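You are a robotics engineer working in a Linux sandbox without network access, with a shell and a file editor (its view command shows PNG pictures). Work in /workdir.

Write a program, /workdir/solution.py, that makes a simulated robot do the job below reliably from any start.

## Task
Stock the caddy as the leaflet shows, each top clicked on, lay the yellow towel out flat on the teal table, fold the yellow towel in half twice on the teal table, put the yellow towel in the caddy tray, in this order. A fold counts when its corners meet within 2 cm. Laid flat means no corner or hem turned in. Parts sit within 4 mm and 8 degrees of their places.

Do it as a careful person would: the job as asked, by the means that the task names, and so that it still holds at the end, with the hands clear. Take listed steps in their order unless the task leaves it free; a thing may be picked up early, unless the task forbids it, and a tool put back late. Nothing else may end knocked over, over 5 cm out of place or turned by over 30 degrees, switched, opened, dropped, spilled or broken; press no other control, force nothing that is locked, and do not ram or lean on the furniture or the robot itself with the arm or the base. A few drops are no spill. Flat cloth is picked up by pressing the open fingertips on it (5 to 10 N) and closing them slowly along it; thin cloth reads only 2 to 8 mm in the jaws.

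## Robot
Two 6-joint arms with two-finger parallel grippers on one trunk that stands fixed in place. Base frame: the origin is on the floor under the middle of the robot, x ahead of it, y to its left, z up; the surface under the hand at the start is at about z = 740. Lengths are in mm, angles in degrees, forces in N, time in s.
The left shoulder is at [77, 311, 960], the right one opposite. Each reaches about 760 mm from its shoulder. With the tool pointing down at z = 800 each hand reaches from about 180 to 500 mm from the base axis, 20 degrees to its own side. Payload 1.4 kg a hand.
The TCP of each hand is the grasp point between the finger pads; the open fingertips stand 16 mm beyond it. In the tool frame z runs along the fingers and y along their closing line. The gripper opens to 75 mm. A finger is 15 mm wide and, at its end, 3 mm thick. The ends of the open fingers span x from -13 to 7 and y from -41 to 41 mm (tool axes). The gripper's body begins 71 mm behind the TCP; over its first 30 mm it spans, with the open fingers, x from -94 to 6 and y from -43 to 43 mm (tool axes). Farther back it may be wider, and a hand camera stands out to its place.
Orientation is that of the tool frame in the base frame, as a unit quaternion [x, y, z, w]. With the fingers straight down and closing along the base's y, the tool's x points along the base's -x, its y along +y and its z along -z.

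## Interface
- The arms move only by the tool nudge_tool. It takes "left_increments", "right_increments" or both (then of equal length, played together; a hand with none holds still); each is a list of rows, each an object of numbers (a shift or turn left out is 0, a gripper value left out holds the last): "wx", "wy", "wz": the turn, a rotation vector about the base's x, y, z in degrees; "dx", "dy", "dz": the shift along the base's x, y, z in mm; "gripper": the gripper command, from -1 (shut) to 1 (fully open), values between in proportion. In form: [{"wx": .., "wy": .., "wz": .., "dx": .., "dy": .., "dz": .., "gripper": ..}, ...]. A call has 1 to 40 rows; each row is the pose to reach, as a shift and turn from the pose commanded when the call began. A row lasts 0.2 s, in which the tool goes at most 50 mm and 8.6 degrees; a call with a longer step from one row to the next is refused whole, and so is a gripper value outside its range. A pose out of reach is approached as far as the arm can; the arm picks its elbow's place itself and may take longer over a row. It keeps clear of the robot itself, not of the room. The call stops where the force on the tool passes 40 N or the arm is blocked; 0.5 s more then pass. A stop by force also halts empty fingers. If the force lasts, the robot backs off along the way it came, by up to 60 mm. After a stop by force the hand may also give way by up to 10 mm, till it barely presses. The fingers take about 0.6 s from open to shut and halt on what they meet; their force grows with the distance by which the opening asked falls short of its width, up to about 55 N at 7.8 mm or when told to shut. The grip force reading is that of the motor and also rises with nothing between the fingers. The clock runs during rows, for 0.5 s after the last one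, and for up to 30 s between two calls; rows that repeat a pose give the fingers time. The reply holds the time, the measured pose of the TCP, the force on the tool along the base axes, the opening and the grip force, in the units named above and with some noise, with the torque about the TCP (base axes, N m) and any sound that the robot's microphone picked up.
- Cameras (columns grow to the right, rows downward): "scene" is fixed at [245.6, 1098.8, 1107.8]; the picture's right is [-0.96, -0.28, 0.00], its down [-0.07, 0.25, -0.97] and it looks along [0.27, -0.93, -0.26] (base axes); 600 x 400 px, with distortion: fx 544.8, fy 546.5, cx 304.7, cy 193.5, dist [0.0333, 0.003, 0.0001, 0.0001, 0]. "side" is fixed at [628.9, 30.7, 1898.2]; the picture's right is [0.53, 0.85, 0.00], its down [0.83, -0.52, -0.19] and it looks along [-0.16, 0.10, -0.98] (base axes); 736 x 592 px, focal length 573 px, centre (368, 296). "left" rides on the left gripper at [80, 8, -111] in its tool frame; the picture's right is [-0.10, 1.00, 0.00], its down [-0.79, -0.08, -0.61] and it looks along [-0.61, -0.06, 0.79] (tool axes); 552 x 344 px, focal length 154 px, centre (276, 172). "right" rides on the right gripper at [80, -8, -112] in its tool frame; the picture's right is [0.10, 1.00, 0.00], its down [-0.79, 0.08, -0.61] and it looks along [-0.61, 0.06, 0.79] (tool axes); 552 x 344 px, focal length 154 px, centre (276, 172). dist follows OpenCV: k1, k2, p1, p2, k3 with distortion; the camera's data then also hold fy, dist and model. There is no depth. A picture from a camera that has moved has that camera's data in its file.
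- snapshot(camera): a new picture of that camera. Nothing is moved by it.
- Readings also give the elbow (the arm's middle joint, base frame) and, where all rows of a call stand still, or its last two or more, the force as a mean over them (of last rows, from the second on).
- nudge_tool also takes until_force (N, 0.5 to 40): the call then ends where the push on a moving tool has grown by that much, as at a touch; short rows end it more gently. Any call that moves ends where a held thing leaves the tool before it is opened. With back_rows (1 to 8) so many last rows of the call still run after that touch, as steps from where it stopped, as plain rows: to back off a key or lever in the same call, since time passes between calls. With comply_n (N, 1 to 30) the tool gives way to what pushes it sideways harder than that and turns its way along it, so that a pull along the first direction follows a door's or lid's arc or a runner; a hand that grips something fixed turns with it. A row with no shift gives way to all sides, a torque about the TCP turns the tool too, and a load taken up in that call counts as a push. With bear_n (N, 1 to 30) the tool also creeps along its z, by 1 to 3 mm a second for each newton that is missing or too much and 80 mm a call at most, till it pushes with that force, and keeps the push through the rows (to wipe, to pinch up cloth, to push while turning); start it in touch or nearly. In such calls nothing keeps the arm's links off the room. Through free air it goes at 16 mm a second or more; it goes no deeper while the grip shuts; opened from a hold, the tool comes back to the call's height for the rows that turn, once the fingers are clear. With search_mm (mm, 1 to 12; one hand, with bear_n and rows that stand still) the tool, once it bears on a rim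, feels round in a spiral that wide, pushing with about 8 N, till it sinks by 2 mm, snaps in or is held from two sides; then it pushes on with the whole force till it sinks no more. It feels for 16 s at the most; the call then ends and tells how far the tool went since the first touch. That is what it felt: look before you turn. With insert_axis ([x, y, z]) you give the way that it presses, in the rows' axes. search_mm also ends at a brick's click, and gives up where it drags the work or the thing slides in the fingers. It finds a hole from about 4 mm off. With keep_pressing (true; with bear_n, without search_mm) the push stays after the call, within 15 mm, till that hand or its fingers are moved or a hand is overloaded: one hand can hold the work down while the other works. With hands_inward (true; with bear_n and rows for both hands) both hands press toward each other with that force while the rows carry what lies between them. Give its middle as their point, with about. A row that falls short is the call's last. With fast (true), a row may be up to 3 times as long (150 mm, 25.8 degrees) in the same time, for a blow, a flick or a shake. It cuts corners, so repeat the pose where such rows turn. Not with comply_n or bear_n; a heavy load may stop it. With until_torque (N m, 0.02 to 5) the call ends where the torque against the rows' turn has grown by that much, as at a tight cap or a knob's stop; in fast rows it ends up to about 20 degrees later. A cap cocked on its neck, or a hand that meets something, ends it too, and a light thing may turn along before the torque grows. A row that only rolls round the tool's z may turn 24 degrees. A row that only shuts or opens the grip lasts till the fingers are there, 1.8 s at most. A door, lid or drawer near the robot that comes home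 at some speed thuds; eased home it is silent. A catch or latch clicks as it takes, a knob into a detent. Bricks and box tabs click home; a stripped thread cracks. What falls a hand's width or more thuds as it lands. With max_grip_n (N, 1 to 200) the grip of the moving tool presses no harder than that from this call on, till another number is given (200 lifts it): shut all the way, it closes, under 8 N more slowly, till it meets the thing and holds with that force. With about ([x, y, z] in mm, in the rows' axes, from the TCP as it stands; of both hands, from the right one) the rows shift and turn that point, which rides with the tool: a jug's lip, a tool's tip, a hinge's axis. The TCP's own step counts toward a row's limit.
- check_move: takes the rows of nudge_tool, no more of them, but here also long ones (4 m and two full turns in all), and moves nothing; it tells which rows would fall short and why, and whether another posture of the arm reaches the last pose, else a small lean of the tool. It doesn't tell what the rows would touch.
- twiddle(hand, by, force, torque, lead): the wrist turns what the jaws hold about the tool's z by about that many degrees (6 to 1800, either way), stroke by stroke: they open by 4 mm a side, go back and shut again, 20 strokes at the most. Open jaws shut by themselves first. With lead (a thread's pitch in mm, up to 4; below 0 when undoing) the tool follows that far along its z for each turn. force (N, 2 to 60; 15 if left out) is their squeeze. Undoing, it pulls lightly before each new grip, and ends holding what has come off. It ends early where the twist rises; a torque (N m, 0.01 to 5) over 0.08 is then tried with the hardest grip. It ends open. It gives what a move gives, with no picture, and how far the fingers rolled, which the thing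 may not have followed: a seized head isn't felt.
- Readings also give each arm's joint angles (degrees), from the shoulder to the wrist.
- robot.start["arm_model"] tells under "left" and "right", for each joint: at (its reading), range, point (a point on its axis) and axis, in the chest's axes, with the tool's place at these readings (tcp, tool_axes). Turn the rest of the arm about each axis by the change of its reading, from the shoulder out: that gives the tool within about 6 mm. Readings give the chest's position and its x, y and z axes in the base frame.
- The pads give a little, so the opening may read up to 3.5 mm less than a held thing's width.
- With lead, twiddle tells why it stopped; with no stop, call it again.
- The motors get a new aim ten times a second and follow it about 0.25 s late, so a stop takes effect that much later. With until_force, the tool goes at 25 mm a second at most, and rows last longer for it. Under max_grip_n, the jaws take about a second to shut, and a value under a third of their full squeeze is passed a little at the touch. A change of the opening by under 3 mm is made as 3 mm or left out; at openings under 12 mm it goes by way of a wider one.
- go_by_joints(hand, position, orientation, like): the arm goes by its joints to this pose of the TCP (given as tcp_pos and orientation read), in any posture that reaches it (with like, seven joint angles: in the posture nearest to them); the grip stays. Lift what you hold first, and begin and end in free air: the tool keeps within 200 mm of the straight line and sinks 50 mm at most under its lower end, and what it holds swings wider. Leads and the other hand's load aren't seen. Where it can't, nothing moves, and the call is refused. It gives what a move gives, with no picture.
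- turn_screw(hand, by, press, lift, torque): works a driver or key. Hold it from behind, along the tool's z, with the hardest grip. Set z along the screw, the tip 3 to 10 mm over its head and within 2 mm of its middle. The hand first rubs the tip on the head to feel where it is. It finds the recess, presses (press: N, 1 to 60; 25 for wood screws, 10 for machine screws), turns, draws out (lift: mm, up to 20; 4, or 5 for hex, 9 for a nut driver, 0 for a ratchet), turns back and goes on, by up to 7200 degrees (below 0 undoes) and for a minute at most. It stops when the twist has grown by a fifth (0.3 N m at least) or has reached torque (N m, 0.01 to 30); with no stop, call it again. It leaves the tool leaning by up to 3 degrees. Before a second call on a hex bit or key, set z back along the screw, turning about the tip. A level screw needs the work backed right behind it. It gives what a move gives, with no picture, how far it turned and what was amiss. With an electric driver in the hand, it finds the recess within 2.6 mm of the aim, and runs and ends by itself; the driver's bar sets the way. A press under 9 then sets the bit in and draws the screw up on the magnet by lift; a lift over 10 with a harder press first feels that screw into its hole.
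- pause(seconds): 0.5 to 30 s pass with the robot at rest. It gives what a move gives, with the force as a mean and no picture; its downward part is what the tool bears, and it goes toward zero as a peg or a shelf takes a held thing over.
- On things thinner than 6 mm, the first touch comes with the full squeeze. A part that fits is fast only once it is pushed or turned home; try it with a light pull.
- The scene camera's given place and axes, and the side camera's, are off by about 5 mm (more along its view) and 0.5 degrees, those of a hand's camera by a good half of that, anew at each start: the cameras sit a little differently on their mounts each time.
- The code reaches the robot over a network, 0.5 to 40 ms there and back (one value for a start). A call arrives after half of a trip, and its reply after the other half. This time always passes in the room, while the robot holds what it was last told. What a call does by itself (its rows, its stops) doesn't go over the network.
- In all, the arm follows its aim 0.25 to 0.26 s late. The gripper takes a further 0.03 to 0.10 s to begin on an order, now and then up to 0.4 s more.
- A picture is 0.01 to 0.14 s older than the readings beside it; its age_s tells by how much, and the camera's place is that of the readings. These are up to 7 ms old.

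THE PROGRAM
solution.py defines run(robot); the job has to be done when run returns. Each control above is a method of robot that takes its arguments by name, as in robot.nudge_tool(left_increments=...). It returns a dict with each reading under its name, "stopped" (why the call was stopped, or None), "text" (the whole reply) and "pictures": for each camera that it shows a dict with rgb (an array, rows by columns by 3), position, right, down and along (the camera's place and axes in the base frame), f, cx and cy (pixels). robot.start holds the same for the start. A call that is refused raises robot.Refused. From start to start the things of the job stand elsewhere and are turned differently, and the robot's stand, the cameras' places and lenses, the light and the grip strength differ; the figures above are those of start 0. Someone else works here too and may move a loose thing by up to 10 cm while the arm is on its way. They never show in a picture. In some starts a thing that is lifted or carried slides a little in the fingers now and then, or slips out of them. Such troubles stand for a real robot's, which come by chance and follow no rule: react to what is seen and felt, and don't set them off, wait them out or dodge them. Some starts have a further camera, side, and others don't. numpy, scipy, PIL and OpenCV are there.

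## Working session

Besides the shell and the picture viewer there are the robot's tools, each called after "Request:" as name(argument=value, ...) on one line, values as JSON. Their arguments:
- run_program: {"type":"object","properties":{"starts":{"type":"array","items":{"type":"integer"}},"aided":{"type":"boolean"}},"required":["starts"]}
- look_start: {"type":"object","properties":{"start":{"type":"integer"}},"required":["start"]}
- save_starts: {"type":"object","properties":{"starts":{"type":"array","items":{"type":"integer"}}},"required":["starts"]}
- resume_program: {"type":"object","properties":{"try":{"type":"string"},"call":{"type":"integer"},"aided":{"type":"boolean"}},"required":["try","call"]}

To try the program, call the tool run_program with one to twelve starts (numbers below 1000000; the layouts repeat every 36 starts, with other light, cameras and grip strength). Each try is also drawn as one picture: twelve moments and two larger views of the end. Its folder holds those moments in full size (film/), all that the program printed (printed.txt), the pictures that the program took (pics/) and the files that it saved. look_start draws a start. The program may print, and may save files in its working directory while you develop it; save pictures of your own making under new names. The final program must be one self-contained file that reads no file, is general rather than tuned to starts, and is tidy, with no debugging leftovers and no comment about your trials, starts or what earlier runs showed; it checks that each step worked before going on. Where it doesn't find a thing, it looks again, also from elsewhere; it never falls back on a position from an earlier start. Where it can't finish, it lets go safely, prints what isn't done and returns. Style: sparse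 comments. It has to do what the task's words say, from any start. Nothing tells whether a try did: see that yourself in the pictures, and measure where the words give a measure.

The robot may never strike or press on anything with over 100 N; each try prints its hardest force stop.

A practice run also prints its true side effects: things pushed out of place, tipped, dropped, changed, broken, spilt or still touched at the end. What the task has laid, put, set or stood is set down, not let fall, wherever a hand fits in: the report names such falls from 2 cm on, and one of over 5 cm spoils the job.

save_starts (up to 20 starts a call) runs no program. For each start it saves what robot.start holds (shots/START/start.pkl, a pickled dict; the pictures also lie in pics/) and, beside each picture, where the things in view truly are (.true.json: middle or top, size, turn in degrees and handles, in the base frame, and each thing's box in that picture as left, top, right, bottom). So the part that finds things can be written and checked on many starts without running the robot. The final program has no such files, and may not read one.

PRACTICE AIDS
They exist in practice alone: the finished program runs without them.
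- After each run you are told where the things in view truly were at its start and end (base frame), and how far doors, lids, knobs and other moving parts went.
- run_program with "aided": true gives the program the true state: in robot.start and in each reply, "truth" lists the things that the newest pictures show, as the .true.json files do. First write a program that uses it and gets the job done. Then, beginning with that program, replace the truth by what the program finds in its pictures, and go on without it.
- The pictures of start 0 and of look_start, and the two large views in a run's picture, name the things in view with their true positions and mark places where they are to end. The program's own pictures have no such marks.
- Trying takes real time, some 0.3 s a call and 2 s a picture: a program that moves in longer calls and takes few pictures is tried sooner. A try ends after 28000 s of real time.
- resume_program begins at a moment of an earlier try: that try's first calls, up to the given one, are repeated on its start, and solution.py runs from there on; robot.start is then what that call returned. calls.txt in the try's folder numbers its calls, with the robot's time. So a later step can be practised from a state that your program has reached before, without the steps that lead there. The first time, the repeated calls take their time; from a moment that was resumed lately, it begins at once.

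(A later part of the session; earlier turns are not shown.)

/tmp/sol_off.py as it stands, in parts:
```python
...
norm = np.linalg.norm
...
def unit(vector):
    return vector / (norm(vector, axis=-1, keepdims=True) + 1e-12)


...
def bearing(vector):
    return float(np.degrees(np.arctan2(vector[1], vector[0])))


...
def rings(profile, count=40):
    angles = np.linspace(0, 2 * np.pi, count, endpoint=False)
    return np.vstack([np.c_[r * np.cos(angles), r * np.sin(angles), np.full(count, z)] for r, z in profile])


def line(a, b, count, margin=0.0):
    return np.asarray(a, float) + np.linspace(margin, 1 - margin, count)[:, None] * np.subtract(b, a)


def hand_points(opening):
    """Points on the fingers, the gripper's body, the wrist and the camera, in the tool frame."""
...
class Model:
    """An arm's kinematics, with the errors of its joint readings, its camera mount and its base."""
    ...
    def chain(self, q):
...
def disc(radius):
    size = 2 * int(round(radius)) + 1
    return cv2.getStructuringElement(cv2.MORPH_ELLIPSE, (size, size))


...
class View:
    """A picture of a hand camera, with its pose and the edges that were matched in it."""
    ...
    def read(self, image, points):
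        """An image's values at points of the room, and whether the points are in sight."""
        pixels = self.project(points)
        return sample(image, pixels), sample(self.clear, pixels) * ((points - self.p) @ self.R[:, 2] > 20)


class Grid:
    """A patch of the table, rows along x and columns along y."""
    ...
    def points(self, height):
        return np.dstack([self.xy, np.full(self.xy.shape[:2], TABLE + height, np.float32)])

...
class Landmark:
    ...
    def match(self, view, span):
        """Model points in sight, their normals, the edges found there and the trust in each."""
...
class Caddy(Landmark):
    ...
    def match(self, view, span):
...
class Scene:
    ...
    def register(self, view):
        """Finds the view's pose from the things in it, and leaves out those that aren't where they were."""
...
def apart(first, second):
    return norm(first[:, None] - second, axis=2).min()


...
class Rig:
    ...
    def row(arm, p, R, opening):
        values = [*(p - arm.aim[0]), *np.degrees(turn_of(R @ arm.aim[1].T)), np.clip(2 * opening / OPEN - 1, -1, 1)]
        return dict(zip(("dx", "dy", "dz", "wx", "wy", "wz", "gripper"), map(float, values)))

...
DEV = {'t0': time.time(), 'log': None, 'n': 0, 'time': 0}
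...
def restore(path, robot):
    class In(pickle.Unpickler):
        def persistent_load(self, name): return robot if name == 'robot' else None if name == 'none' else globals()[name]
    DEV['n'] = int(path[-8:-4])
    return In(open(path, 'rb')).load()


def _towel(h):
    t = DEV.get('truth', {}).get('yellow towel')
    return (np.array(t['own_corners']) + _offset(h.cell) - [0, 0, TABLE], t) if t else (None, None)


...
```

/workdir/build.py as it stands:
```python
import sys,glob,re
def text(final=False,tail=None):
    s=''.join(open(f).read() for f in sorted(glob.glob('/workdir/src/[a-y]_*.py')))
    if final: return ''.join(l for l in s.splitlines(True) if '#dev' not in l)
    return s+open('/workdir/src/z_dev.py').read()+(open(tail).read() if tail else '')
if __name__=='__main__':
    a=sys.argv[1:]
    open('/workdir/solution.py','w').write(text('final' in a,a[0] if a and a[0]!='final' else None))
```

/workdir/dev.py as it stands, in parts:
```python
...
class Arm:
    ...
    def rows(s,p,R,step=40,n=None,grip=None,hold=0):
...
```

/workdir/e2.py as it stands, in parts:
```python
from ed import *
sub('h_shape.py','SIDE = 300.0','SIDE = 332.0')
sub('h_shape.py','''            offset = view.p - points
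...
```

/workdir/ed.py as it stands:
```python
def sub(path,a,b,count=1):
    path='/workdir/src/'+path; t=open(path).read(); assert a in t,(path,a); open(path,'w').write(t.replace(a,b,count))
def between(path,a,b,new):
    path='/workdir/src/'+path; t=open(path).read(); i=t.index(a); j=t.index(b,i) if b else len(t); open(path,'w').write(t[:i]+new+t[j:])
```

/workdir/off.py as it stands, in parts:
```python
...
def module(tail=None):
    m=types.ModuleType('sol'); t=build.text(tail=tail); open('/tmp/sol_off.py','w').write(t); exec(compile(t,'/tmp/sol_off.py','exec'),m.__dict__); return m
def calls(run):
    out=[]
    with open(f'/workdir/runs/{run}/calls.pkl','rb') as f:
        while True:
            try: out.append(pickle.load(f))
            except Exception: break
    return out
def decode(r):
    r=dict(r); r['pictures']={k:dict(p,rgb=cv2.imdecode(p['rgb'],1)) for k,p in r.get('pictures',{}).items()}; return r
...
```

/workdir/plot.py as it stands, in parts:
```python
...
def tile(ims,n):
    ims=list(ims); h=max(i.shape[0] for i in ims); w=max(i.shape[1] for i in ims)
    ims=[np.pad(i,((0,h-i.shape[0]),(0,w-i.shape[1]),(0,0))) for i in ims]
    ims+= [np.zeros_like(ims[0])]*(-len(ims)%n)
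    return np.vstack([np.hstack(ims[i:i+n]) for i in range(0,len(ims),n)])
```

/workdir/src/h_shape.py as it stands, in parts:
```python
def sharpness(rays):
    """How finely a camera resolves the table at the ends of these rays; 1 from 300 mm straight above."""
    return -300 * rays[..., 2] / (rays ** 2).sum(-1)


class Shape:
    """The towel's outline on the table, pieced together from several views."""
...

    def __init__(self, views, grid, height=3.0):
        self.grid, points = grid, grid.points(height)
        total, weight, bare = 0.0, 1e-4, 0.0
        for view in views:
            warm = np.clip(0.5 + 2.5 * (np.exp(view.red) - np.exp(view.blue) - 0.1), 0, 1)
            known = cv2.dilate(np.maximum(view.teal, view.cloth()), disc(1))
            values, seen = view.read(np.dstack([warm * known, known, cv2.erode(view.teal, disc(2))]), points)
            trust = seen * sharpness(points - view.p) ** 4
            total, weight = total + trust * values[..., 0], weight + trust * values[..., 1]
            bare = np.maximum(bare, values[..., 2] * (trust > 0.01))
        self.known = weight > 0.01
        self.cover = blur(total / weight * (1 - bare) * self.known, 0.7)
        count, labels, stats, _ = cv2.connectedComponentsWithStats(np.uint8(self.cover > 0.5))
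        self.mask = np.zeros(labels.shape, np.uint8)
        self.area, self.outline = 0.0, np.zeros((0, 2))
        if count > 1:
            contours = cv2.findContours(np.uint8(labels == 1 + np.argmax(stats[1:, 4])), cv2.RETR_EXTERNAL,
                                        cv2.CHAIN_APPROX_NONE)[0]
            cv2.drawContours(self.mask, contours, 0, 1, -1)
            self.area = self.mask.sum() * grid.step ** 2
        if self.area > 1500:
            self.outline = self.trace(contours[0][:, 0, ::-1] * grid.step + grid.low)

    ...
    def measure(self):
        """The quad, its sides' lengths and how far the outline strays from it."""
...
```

```bash
cd /workdir; cat > crops.py <<'E'
import sys,glob,cv2,plot,os,numpy as np
# usage: crops.py cols scale x0 y0 x1 y1 files...
cols,scale=int(sys.argv[1]),float(sys.argv[2]); x0,y0,x1,y1=map(int,sys.argv[3:7]); ims=[]
for f in sys.argv[7:]:
    im=cv2.resize(cv2.imread(f)[y0:y1,x0:x1],None,fx=scale,fy=scale,interpolation=cv2.INTER_CUBIC)
    cv2.putText(im,f.split('start')[1][:-4],(3,12),0,.42,(255,255,255)); ims.append(im)
ims+=[np.zeros_like(ims[0])]*(-len(ims)%cols)
cv2.imwrite('v/a.png',plot.tile(ims,cols))
E
python3 crops.py 5 1.5 160 110 400 290 runs/013_start1/02[2-6]*_{taken,over,carried,intray}_{left,right}.png runs/013_start18/02[1-6]*_{taken,over}_{left,right}.png 2>&1 | tail -1; ls runs/013_start1/02[2-6]*_{taken,over,carried,intray}_{left,right}.png
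```

```text
TypeError: 'NoneType' object is not subscriptable
runs/013_start1/0222_taken_left.png
runs/013_start1/0223_taken_right.png
runs/013_start1/0225_over_left.png
runs/013_start1/0226_over_right.png
runs/013_start1/0238_taken_right.png
runs/013_start1/0240_over_right.png
runs/013_start1/0255_taken_left.png
runs/013_start1/0257_carried_left.png
runs/013_start1/0260_intray_left.pngls: cannot access 'runs/013_start1/02[2-6]*_carried_right.png': No such file or directory
ls: cannot access 'runs/013_start1/02[2-6]*_intray_right.png': No such file or directory
```

```bash
cd /workdir; python3 crops.py 4 1.25 96 40 456 290 runs/013_start1/{0222_taken_left,0223_taken_right,0225_over_left,0226_over_right,0238_taken_right,0240_over_right,0255_taken_left,0257_carried_left}.png runs/013_start15/{0304_taken_right,0306_over_right}.png runs/013_start2/{0317_taken_right,0319_over_right}.png
```

```text
(no output)
```

View /workdir/v/a.png

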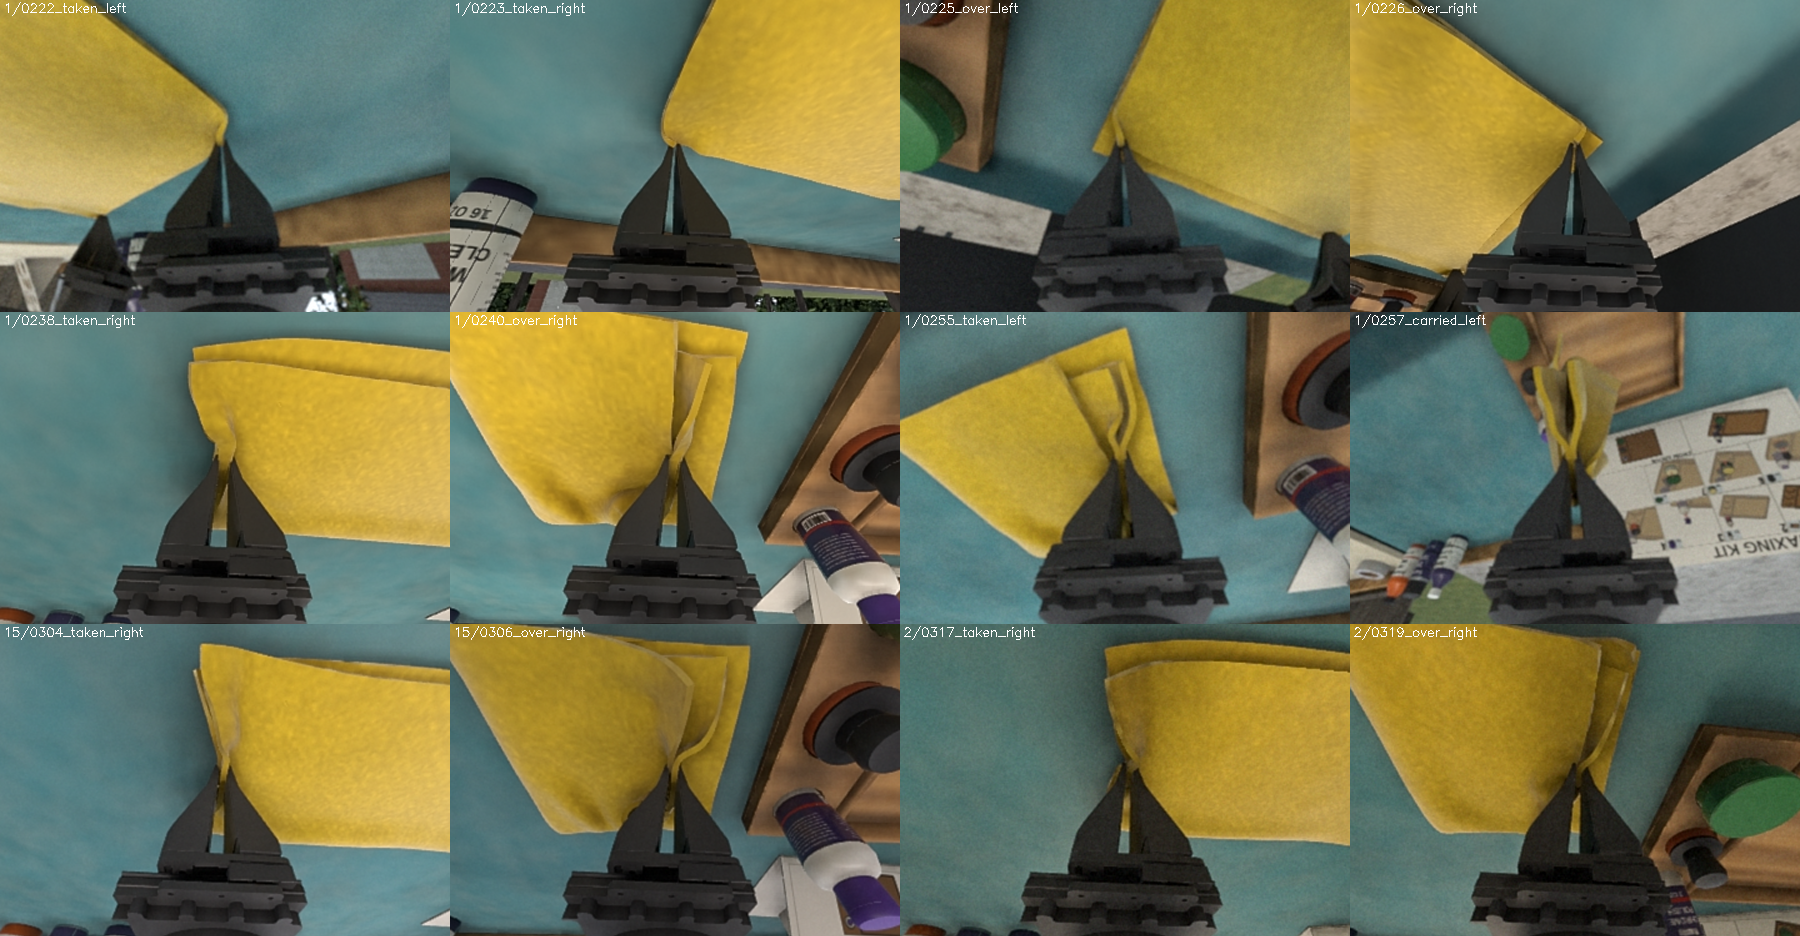

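```bash
cd /workdir; grep -h "flat?\|fold plans" runs/013_start5/notes.txt | cut -c1-150; awk '/checkpoint flatten/{f=1} f' runs/013_start3/notes.txt | grep -v "^\[.*\] pair\|agrees\|checkpoint\|stretch" | cut -c1-200 | sed -n '10,40p'; cat > t45.py <<'E'
from off import *
m=module(); np.set_printoptions(precision=0,suppress=True)
import glob
res=[]
for run in sorted(glob.glob('runs/013_*')):
    c=calls(run[5:]); st=c[0][2]; M={k:m.Model(st,k) for k in('left','right')}
    for k in M: M[k].errors*=0
    for n,(name,a,r) in enumerate(c):
        if name!='nudge_tool' or 'left_joint angles' not in r: continue
        B={};
        for k in M:
            q=np.radians(r[k+'_joint angles'])[m.Model.JOINTS]; p,R,pts,_=M[k].chain(q)
            around=m.rings([(45,0),(30,35),(30,-35)],6)
            B[k]=(np.vstack([p+m.hand_points(50)@R.T,(m.line(pts[2],pts[3],6)[:,None]+around).reshape(-1,3)]),p)
        d=m.apart(B['left'][0],B['right'][0]); meet='other arm' in r['text']
        if meet or d<70: res.append((round(d),meet,run[9:],n,B['left'][1],B['right'][1]))
for x in sorted(res,key=lambda x:x[0]): print(*x)
print(st['arm_model']['left'])
E
python3 t45.py | cut -c1-900
```

```text
[173 228s 452r] flat? [ 82.8 179.4 225.9 247.1] stray 32.01 area 0.32 [129.1  86.4 127.4  52.4]
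[206 286s 642r] flat? [0. 0. 0. 0.] stray inf area 0.57 None
[228 329s 767r] flat? [334.7 323.4 331.8 346.9] stray 9.16 area 1.00 [93.1 84.9 95.3 84.5]
[250 376s 896r] flat? [301.3 329.9 297.1 363.9] stray 13.51 area 0.93 [ 80.7  86.3 100.8  85.2]
[272 417s 1028r] flat? [336.3 326.1 333.9 345.8] stray 5.41 area 1.01 [89.1 92.7 91.4 89.7]
[298 466s 1163r] flat? [328.2 312.1 331.2 337. ] stray 7.83 area 0.98 [95.6 89.2 92.6 89.1]
[321 510s 1286r] flat? [337.  275.3 242.4 270. ] stray 34.27 area 0.68 [92.8 96.7 92.8 83. ]
[208 286s 664r] shape (313 -154 5) (566 -359 8) (386 -118 3) (527 94 3) open 0.61 top 19.00 area 0.62
[208 286s 664r] flat? [421.3  64.2 335.  337.3] stray 10.49 area 0.62 [ 82.3 131.8  91.9  90.3]
[212 293s 674r] take left yaw -12 tilt 18 al 0.97 bite 36.00 [527.8  98. ] moved [ 1.6 -1.2] angle 89 true 3 at [-2.5 -3.2  3. ]
[212 293s 674r] take right yaw -68 tilt 0 al 0.97 bite 25.00 [ 308.8 -155.5] moved [ 0.5 -0.4] angle 90 true 0 at [3.6 1.6 5. ]
[214 305s 710r] shut [(5.1, array([2.2, 4.8, 2.1]), np.float64(10.0)), (3.3, array([-1.4, -1.5,  0.9]), np.float64(7.6))]
[217 306s 719r] taken [('left', 4.4, array([525.,  67.,   6.])), ('right', 2.0, array([ 331., -150.,   11.]))] (332 -150 15) (565 -359 7) (386 -117 3) (521 70 12)
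[223 314s 748r] taut [('left', 4.4, array([273.,  66., 380.])), ('right', 1.8, array([ 268., -248.,  380.]))] (272 -249 387) (289 -249 76) (268 76 87) (264 64 387)
[224 316s 754r] short ['right hand out of reach, approached as far as the arm can: row 5 (row 5: joint 4 at its end (1 is at the shoulder); short by 8.0 mm and 3.0 degrees)']
[225 318s 762r] stopped: stopped in row 7 (left hand): the held thing left the tool; the commanded pose is now the measured one
[225 318s 762r] ABANDON [('left', 0.0), ('right', 1.8)]
[226 319s 767r] short ['left hand out of reach, approached as far as the arm can: row 3 (row 3: joint 4 at its end (1 is at the shoulder); short by 10.0 mm and 1.0 degrees)']
[229 326s 786r] short ['left hand out of reach, approached as far as the arm can: row 1 (row 1: joint 4 at its end (1 is at the shoulder); short by 9.0 mm and 0.0 degrees)']
[235 339s 807r] shape (458 -370 20) (308 -224 3) (239 11 5) (250 -127 9) open 0.35 top 56.00 area 0.36
[235 339s 807r] flat? [260.2 105.4 390.4 145.4] stray 84.90 area 0.36 [ 69.  111.9  56.7 134.3]
[240 354s 827r] take left yaw -70 tilt 10 al 0.87 bite 36.00 [ 243.5 -125.9] moved [ 2.  -1.3] angle 71 true 3 at [ 4.4 -0.3  9. ]
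[240 354s 827r] take right yaw -27 tilt 0 al 0.97 bite 36.00 [ 368.4 -354.1] moved [ 1.4 -0.9] angle 110 true 0 at [ 88.  -15.5  20. ]
[242 365s 871r] shut [(2.0, array([-6.1, -3.5,  3. ]), np.float64(8.4)), (5.3, array([-3.3, -4.5,  2.3]), np.float64(9.0))]
[245 367s 880r] taken [('left', 2.0, array([ 279., -123.,    9.])), ('right', 5.1, array([ 387., -326.,   10.]))] (450 -372 18) (306 -224 3) (239 11 5) (277 -120 12)
[254 379s 931r] taut [('left', 2.0, array([271.,  66., 379.])), ('right', 4.8, array([ 265., -263.,  380.]))] (272 -243 324) (230 -321 194) (251 -19 95) (269 67 382)
[254 379s 932r] UNREACHED right [ 195.  -262.4] 380
[255 380s 936r] short ['right hand out of reach, approached as far as the arm can: row 2 (row 2: joint 4 at its end (1 is at the shoulder); short by 18.0 mm and 5.0 degrees)']
[258 386s 960r] laid [('left', 1.8, array([580.,  67.,  85.])), ('right', 4.8, array([ 555., -258.,   10.]))] (525 -220 3) (346 -287 3) (314 40 7) (576 67 89)
[265 401s 985r] shape (525 -222 3) (341 -287 3) (314 40 7) (640 47 7) open 0.89 top 21.00 area 0.90
[265 401s 985r] flat? [242.7 332.3 337.7 333.7] stray 25.42 area 0.90 [91.3 95.2 84.1 93. ]
[268 406s 992r] take left yaw 31 tilt 0 al 0.97 bite 25.00 [311.4  41.5] moved [1.1 0.5] angle 92 true 2 at [ 1.5 -2.4  7. ]
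[268 406s 992r] take right yaw -22 tilt 0 al 0.97 bite 25.00 [ 339.  -291.1] moved [0.6 0.3] angle 91 true 1 at [1.3 3.3 3. ]
[270 418s 1031r] shut [(4.0, array([-1. ,  1.1,  2.4]), np.float64(8.1)), (3.7, array([-2.4, -3.2,  0.8]), np.float64(8.8))]
[273 420s 1042r] taken [('left', 2.2, array([325.,  23.,  10.])), ('right', 3.3, array([ 349., -271.,   12.]))] (525 -222 3) (351 -272 14) (325 24 15) (639 48 7)
[279 427s 1091r] taut [('left', 2.2, array([269.,  64., 380.])), ('right', 3.3, array([ 267., -246.,  379.]))] (278 -257 80) (273 -248 384) (271 67 386) (308 66 72)
[280 429s 1099r] short ['right hand out of reach, approached as far as the arm can: row 5 (row 5: joint 4 at its end (1 is at the shoulder); short by 8.0 mm and 4.0 degrees)']
[283 432s 1113r] laid [('left', 2.0, array([273.,  38., 339.])), ('right', 4.6, array([ 458., -152.,   83.]))] (292 -112 9) (448 -141 92) (279 39 345) (351 67 40)
38 False start5 329 [ 270. -109.  798.] [ 580. -213.  781.]
41 False start5 331 [ 280. -114.  768.] [ 573. -193.  766.]
42 False start5 229 [582.  81. 845.] [265.  91. 847.]
43 False start5 330 [ 279. -116.  761.] [ 576. -195.  758.]
46 True start12 284 [ 275. -260.  795.] [ 566. -319.  804.]
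48 False start0 251 [352.  71. 945.] [ 219.  -37. 1019.]
48 False start3 173 [ 367. -117. 1008.] [ 429. -247.  948.]
52 False start2 308 [ 235. -140. 1033.] [ 392. -241.  942.]
53 False start1 246 [318.  38. 944.] [ 324. -177.  936.]
53 True start12 277 [ 270. -229.  862.] [ 562. -308.  850.]
54 False start3 243 [ 288. -121.  769.] [ 389. -327.  766.]
55 False start12 192 [ 350. -192.  946.] [ 490. -310.  940.]
55 False start3 242 [ 283. -124.  762.] [ 388. -330.  758.]
56 False start0 279 [360.  80. 943.] [ 222.  -29. 1015.]
56 False start12 221 [ 219. -146. 1013.] [ 321. -263.  944.]
56 False start5 233 [580.  77. 775.] [265.  87. 776.]
59 False start5 235 [566.  70. 765.] [259.  80. 770.]
59 False start6 244 [ 288.  164. 1008.] [ 285.  -66. 1008.]
60 False start0 257 [372.  85. 941.] [ 233.  -25. 1016.]
60 False start0 285 [370.  84. 944.] [ 230.  -24. 1019.]
60 True start12 274 [ 334.  183. 1013.] [353. -15. 944.]
60 False start5 234 [571.  69. 761.] [260.  79. 762.]
60 False start6 294 [ 288.  166. 1007.] [ 284.  -68. 1009.]
60 False start6 344 [ 286.  165. 1007.] [ 285.  -68. 1007.]
61 False start0 282 [368.  86. 940.] [ 227.  -28. 1015.]
61 False start27 177 [492. -43. 944.] [ 493. -261.  942.]
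62 False start0 254 [373.  81. 943.] [ 230.  -30. 1016.]
63 False start2 300 [ 244. -112.  773.] [ 257. -363.  763.]
63 False start6 317 [282. 167. 942.] [ 286.  -60. 1003.]
64 False start6 270 [286. 163. 936.] [ 222.   23. 1007.]
64 False start6 349 [280. 148. 940.] [ 215.    9. 1005.]
65 False start1 159 [ 210. -201. 1021.] [ 276. -410.  940.]
65 False start2 304 [221. -98. 833.] [ 237. -366.  832.]
66 False start6 323 [282. 152. 937.] [ 217.    9. 1005.]
67 True start0 266 [323. -94. 942.] [ 596. -238.  843.]
67 True start0 267 [322. -95. 940.] [ 596. -239.  839.]
67 True start0 268 [322. -95. 940.] [ 596. -239.  840.]
67 False start12 280 [ 275. -261.  770.] [ 566. -323.  766.]
67 False start3 241 [ 268. -128.  773.] [ 383. -346.  766.]
67 False start6 249 [283. 155. 937.] [ 217.   15. 1007.]
68 False start0 222 [343.   9. 943.] [ 339. -254. 1012.]
68 True start0 262 [323. -94. 944.] [ 596. -238.  844.]
69 True start0 269 [322. -95. 937.] [ 600. -238.  843.]
69 False start0 330 [389.  42. 946.] [ 385. -178.  943.]
69 False start3 238 [ 265. -127.  843.] [ 378. -347.  842.]
69 False start6 320 [283. 155. 936.] [ 218.   10. 1006.]
70 True start0 273 [319. -97. 938.] [ 609. -251.  847.]
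70 False start12 278 [ 270. -262.  764.] [ 570. -325.  758.]
70 False start12 279 [ 274. -261.  764.] [ 570. -324.  759.]
70 False start6 299 [284. 155. 937.] [ 218.   12. 1005.]
74 True start5 324 [268. -51. 945.] [ 574. -214.  865.]
74 True start5 328 [268. -51. 945.] [ 574. -214.  863.]
{'at': [32.95, 19.36, 0.0, 85.54, 75.24, 90.25, 33.1], 'range': [[-148.0, 173.0], [-88.0, 118.0], [0.0, 0.0], [2.0, 175.0], [-88.0, 88.0], [2.0, 178.0], [-118.0, 118.0]], 'point': [[60.0, 300.0, -40.9], [76.8, 289.1, 0.0], [76.8, 289.1, 0.0], [150.2, 241.5, 249.1], [361.8, 104.3, 244.0], [394.8, 83.0, 169.9], [361.7, 104.6, 134.7]], 'axis': [[0.0, 0.0, -1.0], [0.5439, 0.8392, 0.0], [0.0, 0.0, 0.0], [0.5439, 0.8392, 0.0], [0.5439, 0.8392, 0.0], [0.8392, -0.5439, -0.0026], [-0.0002, -0.005, 1.0]], 'slides': [False, False, False, False, False, False, False], 'tcp': [317.7, 105.2, 3.7], 'tool_axes': [[-1.0, -0.0025, -0.0002], [-0.0025, 1.0, 0.005], [0.0002, 0.005, -1.0]]}
```

```bash
cd /workdir; cat > tv.py <<'E'
from off import *
import glob,re,os
np.set_printoptions(precision=1,suppress=True,linewidth=200)
class Load:
    """A run's towel state and views, offline."""
    def __init__(s,m,run):
        s.m,s.run=m,run; s.c=calls(run); s.notes=open(f'runs/{run}/notes.txt').read().splitlines()
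        s.shapes=[int(re.match(r'\[(\d+)',l).group(1)) for l in s.notes if re.match(r'\[.*?\] (shape|end) ',l)]
        n=[int(re.match(r'\[(\d+)',l).group(1)) for l in s.notes if 'checkpoint flatten' in l]
        if n: s.h=m.restore(f'runs/{run}/state_%04d.pkl'%n[0],None)
    def view(s,n,register=True):
        m,h=s.m,s.h; name,a,r=s.c[n]
        b=next(x[2] for x in s.c[n::-1] if 'left_tcp_pos' in x[2]); h.rig.readings.update(b)
        if 'truth' in r: m.DEV['truth']={t['name']:t for t in r['truth']}
        arm=getattr(h,a['camera']); v=m.View(arm.model,arm.q,arm.width,decode(r)['pictures'][arm.side]); v.side=arm.side; v.n=n
        if register: h.scene.register(v)
        return v
    def views(s,n):
        """the views of the look that ended at call n"""
        out=[]
        while n>0:
            name,a,r=s.c[n]
            if name=='snapshot' and a['camera']!='scene': out.append(n)
            if name=='nudge_tool' and any(rows[0]['gripper']<-.5 for k,rows in a.items() if k.endswith('increments')): break
            if s.notes and any(l.startswith('[%d '%(n-1)) and 'checkpoint' in l for l in s.notes): break
            n-=1
        return [s.view(k) for k in out[::-1]]
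    def truth(s):
        return s.m._towel(s.h)[0]
E
cat > t46.py <<'E'
from tv import *
m=module()
for run,ns in (('013_start5',(228,272)),('013_start18',(206,)),('013_start27',(234,255)),('013_start0',(311,)),('013_start4',(259,))):
    L=Load(m,run)
    for n in ns:
        vs=L.views(n); T=L.truth(); c=T[:,:2].mean(0); g=m.Grid(c-300,c+300,2)
        print(run,n,'true z',T[:,2])
        for v in vs:
            out=[]
            for k in range(4):
                a,b=T[k,:2],T[(k+1)%4,:2]; al=m.unit(b-a); nrm=np.array([al[1],-al[0]]); nrm*=np.sign(nrm@(a-c)); row=[]
                for t in(.12,.5,.88):
                    p=a+t*(b-a); offs=np.arange(-20,20.1,.5); pts=np.c_[p+offs[:,None]*nrm,np.full(len(offs),743.)]
                    warm=np.clip(0.5+2.5*(np.exp(v.red)-np.exp(v.blue)-0.1),0,1); val,seen=v.read(warm,pts)
                    ray=pts[40]-v.p; row.append('%4.0f(%4.1f)'%(-20+.5*(val>.5).sum(),ray[:2]@nrm/-ray[2]) if seen.min()>.9 else '    -     ')
                out.append('%4d:'%m.bearing(nrm)+''.join(row))
            print('  ',v.side[0],(v.p-[0,0,740]).round(),[type(k[0]).__name__[:3] for k in v.marks]); print('      ',' |'.join(out))
E
python3 t46.py
```

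```text
013_start5 228 true z [8. 3. 3. 3.]
   r [ 307. -285.  356.] ['Cad', 'Tab']
        -88:   2(-0.1)   0(-0.1)    -      |-179:    -        8( 0.1)   4( 0.1) |  89:   6( 1.1)   8( 1.1)  10( 1.1) |   0:   2( 0.8)  -2( 0.8)   4( 0.8)
   l [295. 138. 354.] ['Tab']
        -88:   8( 1.1)   4( 1.1)   8( 1.1) |-179:   4( 0.1)   8( 0.1)    -      |  89:    -        6(-0.1)   7(-0.1) |   0:   4( 0.8)  -2( 0.8)   5( 0.8)
013_start5 272 true z [ 3.  6. 11. 11.]
   r [ 305. -284.  355.] ['Cad', 'Tab']
        178:   4( 0.2)   6( 0.2)    -      | -90:    -        5(-0.2)   7(-0.2) |   0:   4( 0.7)   3( 0.7)   6( 0.7) |  88:   6( 1.1)   4( 1.1)   4( 1.1)
   l [294. 135. 353.] ['Tab']
        178:    -        6( 0.2)   4( 0.2) | -90:   9( 1.0)  10( 1.0)    -      |   0:   6( 0.7)   4( 0.7)   7( 0.7) |  88:   4(-0.1)   1(-0.1)    -     
013_start18 206 true z [ 9.  3.  3. 10.]
   r [ 330. -294.  355.] ['Cad', 'Tab']
        -86:   4(-0.1)   4(-0.1)    -      |-177:    -        7( 0.1)   4( 0.1) |  91:   4( 1.1)   6( 1.1)   8( 1.1) |   2:  10( 0.8)   6( 0.8)   7( 0.8)
   l [318. 123. 349.] ['Tab']
        -86:    -       10( 1.1)  10( 1.1) |-177:   4( 0.1)   8( 0.1)    -      |  91:    -        2(-0.1)   6(-0.1) |   2:   9( 0.8)   6( 0.8)   8( 0.8)
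013_start27 234 true z [ 5.  7. 10.  4.]
   r [ 382. -301.  350.] ['Cad', 'Tab']
        177:   4( 0.2)  10( 0.2)    -      | -90:    -        7(-0.2)   8(-0.2) |  -1:   6( 0.7)   4( 0.7)  10( 0.7) |  88:    -        0( 1.1)   3( 1.1)
   l [358. 115. 243.] ['Tab']
        177:    -         -        9( 0.1) | -90:  10( 1.4)  10( 1.4)  11( 1.4) |  -1:   8( 1.2)   6( 1.2)  11( 1.2) |  88:  -1(-0.1)    -         -     
013_start27 255 true z [8. 4. 3. 3.]
   r [ 380. -316.  351.] ['Cad', 'Tab']
          3:   8( 0.9)   2( 0.9)   6( 0.9) | -86:   6(-0.1)   5(-0.1)    -      |-176:    -        8( 0.1)   5( 0.1) |  92:   4( 1.0)   6( 1.0)   8( 1.0)
   l [363. 124. 350.] ['Tab']
          3:   8( 0.8)   3( 0.8)    -      | -86:    -       10( 1.2)  11( 1.2) |-176:   5( 0.1)   8( 0.1)   4( 0.1) |  92:   2(-0.3)   3(-0.3)   5(-0.3)
013_start0 311 true z [3. 5. 3. 3.]
   r [ 333. -286.  352.] ['Cad', 'Tab']
          0:   8( 0.7)   3( 0.7)   6( 0.7) | -90:   6(-0.2)   3(-0.2)    -      | 179:    -       12( 0.2)   6( 0.2) |  89:   4( 1.1)   4( 1.1)   6( 1.1)
   l [324. 134. 352.] ['Cad', 'Tab']
          0:   6( 0.7)   4( 0.7)   6( 0.7) | -90:    -        8( 1.0)   9( 1.0) | 179:  10( 0.2)  13( 0.2)    -      |  89:    -        0(-0.1)   2(-0.1)
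013_start4 259 true z [10.  8.  4.  8.]
   r [ 381. -299.  358.] ['Cad', 'Tab']
        -87:  10(-0.1)   4(-0.1)    -      |-176:    -        9( 0.1)   6( 0.1) |  91:   4( 1.0)   6( 1.0)   6( 1.0) |   1:  10( 0.8)   8( 0.8)   9( 0.8)
   l [365. 118. 286.] ['Cad', 'Tab']
        -87:    -       10( 1.4)  13( 1.4) |-176:   7( 0.2)   8( 0.2)    -      |  91:    -        3(-0.2)   2(-0.2) |   1:  10( 1.0)   8( 1.0)    -     
   r [ 315. -277.  318.] ['Tab']
        -87:   6(-0.0)   2(-0.0)   4(-0.0) |-176:   6(-0.1)   9(-0.1)   6(-0.1) |  91:   8( 1.1)    -         -      |   1:  12( 1.1)  10( 1.1)  11( 1.1)
```

```bash
cd /workdir; cp -r src src_v013; python3 - <<'E'
from ed import *
sub('h_shape.py','''    def __init__(self, views, grid, height=3.0):
        self.grid, points = grid, grid.points(height)
''','''    def __init__(self, views, grid, height=6.5):
        self.grid, points = grid, grid.points(height)
''')
sub('h_shape.py','''            values, seen = view.read(np.dstack([warm * known, known, cv2.erode(view.teal, disc(2))]), points)
            trust = seen * sharpness(points - view.p) ** 4
            total, weight = total + trust * values[..., 0], weight + trust * values[..., 1]
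''','''            values, seen = view.read(np.dstack([warm * known, known, cv2.erode(view.teal, disc(2))]), points)
            under, sure = view.read(np.dstack([warm * known, known]), grid.points(1))
            trust = seen * sharpness(points - view.p) ** 4
            cloth = np.minimum(values[..., 0], 1 - sure * (under[..., 1] - under[..., 0]))
            total, weight = total + trust * cloth, weight + trust * values[..., 1]
''')
E
cat > t47.py <<'E'
from tv import *
m=module()
import sys
for run in sorted(glob.glob('runs/013_*')):
    run=run[5:]
    if run[-2:]=='22': continue
    L=Load(m,run)
    for n in L.shapes:
        l=[x for x in L.notes if x.startswith('[%d '%n) and ' open ' in x][0]
        if float(l.split(' open ')[1].split()[0])<.84: continue
        vs=L.views(n); T=L.truth(); c=T[:,:2].mean(0); s=m.Shape(vs,m.Grid(c-300,c+300,2)); quad,sides,stray=s.measure()
        pickle.dump((s.outline,T,l),open(f'cache/flat_{run}_{n}.pkl','wb'))
        print(run[9:],n,l.split(' open ')[1][:14],'true',m.norm(T[:,:2]-np.roll(T[:,:2],1,0),axis=1).round(),'z',T[:,2],'|',sides.round(),'stray %.0f area %.3f'%(stray,s.area/332**2),np.array([k.angle for k in quad]).round(),np.array([m.norm(T[:,:2]-k.xy,axis=1).min() for k in quad]).round())
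E
python3 t47.py
```

```text
0 259 0.99 top 19.00 true [273. 325. 320. 296.] z [3. 8. 3. 3.] | [328. 330. 294. 339.] stray 29 area 0.986 [ 95.  91.  97. 144.] [ 5.  6.  2. 47.]
0 287 0.99 top 19.00 true [273. 325. 320. 296.] z [3. 8. 3. 3.] | [324. 331. 261. 357.] stray 54 area 0.988 [101.  91.  96. 109.] [ 6.  6.  3. 55.]
0 311 1.00 top 8.00  true [323. 325. 326. 327.] z [3. 5. 3. 3.] | [332. 329. 332. 336.] stray 6 area 0.995 [99. 92. 85. 89.] [6. 5. 8. 4.]
0 332 1.00 top 9.00  true [325. 321. 323. 327.] z [6. 3. 3. 3.] | [330. 325. 332. 333.] stray 5 area 0.991 [95. 92. 92. 93.] [6. 6. 4. 3.]
1 213 0.99 top 11.00 true [316. 322. 328. 326.] z [10.  3.  4.  9.] | [332. 325. 335. 336.] stray 11 area 0.989 [94. 83. 94. 88.] [ 5. 10.  8.  3.]
12 248 0.95 top 28.00 true [321. 329. 325. 267.] z [ 5.  3. 12.  3.] | [332. 285. 339. 332.] stray 16 area 0.937 [98. 90. 71. 92.] [ 3.  6. 22.  2.]
12 273 0.98 top 18.00 true [252. 325. 326. 300.] z [4. 5. 3. 3.] | [330. 331. 279. 341.] stray 36 area 0.972 [ 91.  90.  96. 103.] [ 4.  5.  4. 51.]
12 300 0.91 top 17.00 true [327. 267. 320. 267.] z [ 3.  5. 12.  3.] | [301. 325. 295. 339.] stray 7 area 0.892 [88. 90. 88. 90.] [31.  6.  5. 24.]
12 320 0.85 top 21.00 true [328. 251. 327. 226.] z [9. 6. 6. 9.] | [293. 322. 286. 339.] stray 10 area 0.853 [85. 89. 79. 93.] [10. 41. 57.  3.]
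15 276 0.99 top 8.00  true [319. 323. 329. 321.] z [8. 3. 3. 7.] | [330. 326. 327. 332.] stray 7 area 0.981 [93. 83. 96. 93.] [3. 8. 4. 3.]
18 206 1.00 top 12.00 true [321. 326. 329. 324.] z [ 9.  3.  3. 10.] | [333. 326. 332. 336.] stray 5 area 1.005 [92. 89. 97. 92.] [8. 8. 6. 2.]
2 241 0.85 top 30.00 true [291. 318. 319. 252.] z [5. 4. 3. 3.] | [324. 284. 296. 323.] stray 51 area 0.829 [95. 93. 80. 88.] [ 4.  9. 37.  7.]
2 266 1.00 top 13.00 true [321. 316. 326. 328.] z [ 9. 10.  3. 13.] | [332. 314. 333. 325.] stray 9 area 0.969 [94. 97. 83. 96.] [ 4.  9. 12.  0.]
2 289 1.00 top 10.00 true [324. 328. 324. 322.] z [3. 3. 6. 3.] | [331. 322. 330. 327.] stray 6 area 0.973 [95. 90. 90. 93.] [ 3. 10.  8.  2.]
27 234 1.00 top 10.00 true [321. 327. 326. 323.] z [ 5.  7. 10.  4.] | [331. 330. 324. 340.] stray 8 area 0.993 [82. 92. 91. 90.] [11.  7.  3.  2.]
27 255 1.00 top 9.00  true [325. 321. 324. 328.] z [8. 4. 3. 3.] | [329. 328. 336. 334.] stray 6 area 1.000 [95. 88. 95. 92.] [6. 8. 8. 3.]
3 265 0.89 top 21.00 true [293. 195. 328. 326.] z [3. 3. 7. 7.] | [240. 333. 334. 333.] stray 26 area 0.891 [92. 90. 85. 92.] [ 4. 77.  6.  3.]
4 259 1.00 top 11.00 true [323. 316. 326. 325.] z [10.  8.  4.  8.] | [325. 328. 334. 332.] stray 7 area 0.998 [100.  96.  92.  95.] [4. 8. 7. 3.]
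4 272 1.00 top 8.00  true [319. 316. 328. 328.] z [3. 8. 4. 5.] | [323. 324. 334. 332.] stray 7 area 1.000 [100.  98.  98.  93.] [4. 6. 4. 3.]
5 228 1.00 top 8.00  true [319. 324. 329. 325.] z [8. 3. 3. 3.] | [332. 325. 328. 339.] stray 9 area 0.983 [91. 82. 96. 85.] [4. 7. 2. 7.]
5 250 0.92 top 14.00 true [259. 328. 271. 324.] z [ 4.  3.  8. 14.] | [304. 330. 294. 361.] stray 13 area 0.915 [82. 87. 97. 84.] [34.  6.  9. 30.]
5 272 1.00 top 11.00 true [324. 329. 328. 321.] z [ 3.  6. 11. 11.] | [333. 327. 331. 337.] stray 5 area 0.996 [90. 90. 90. 90.] [6. 5. 6. 3.]
5 298 0.98 top 16.00 true [309. 320. 327. 320.] z [ 3.  5. 10.  9.] | [325. 313. 328. 334.] stray 8 area 0.972 [96. 88. 95. 90.] [5. 5. 6. 3.]
```

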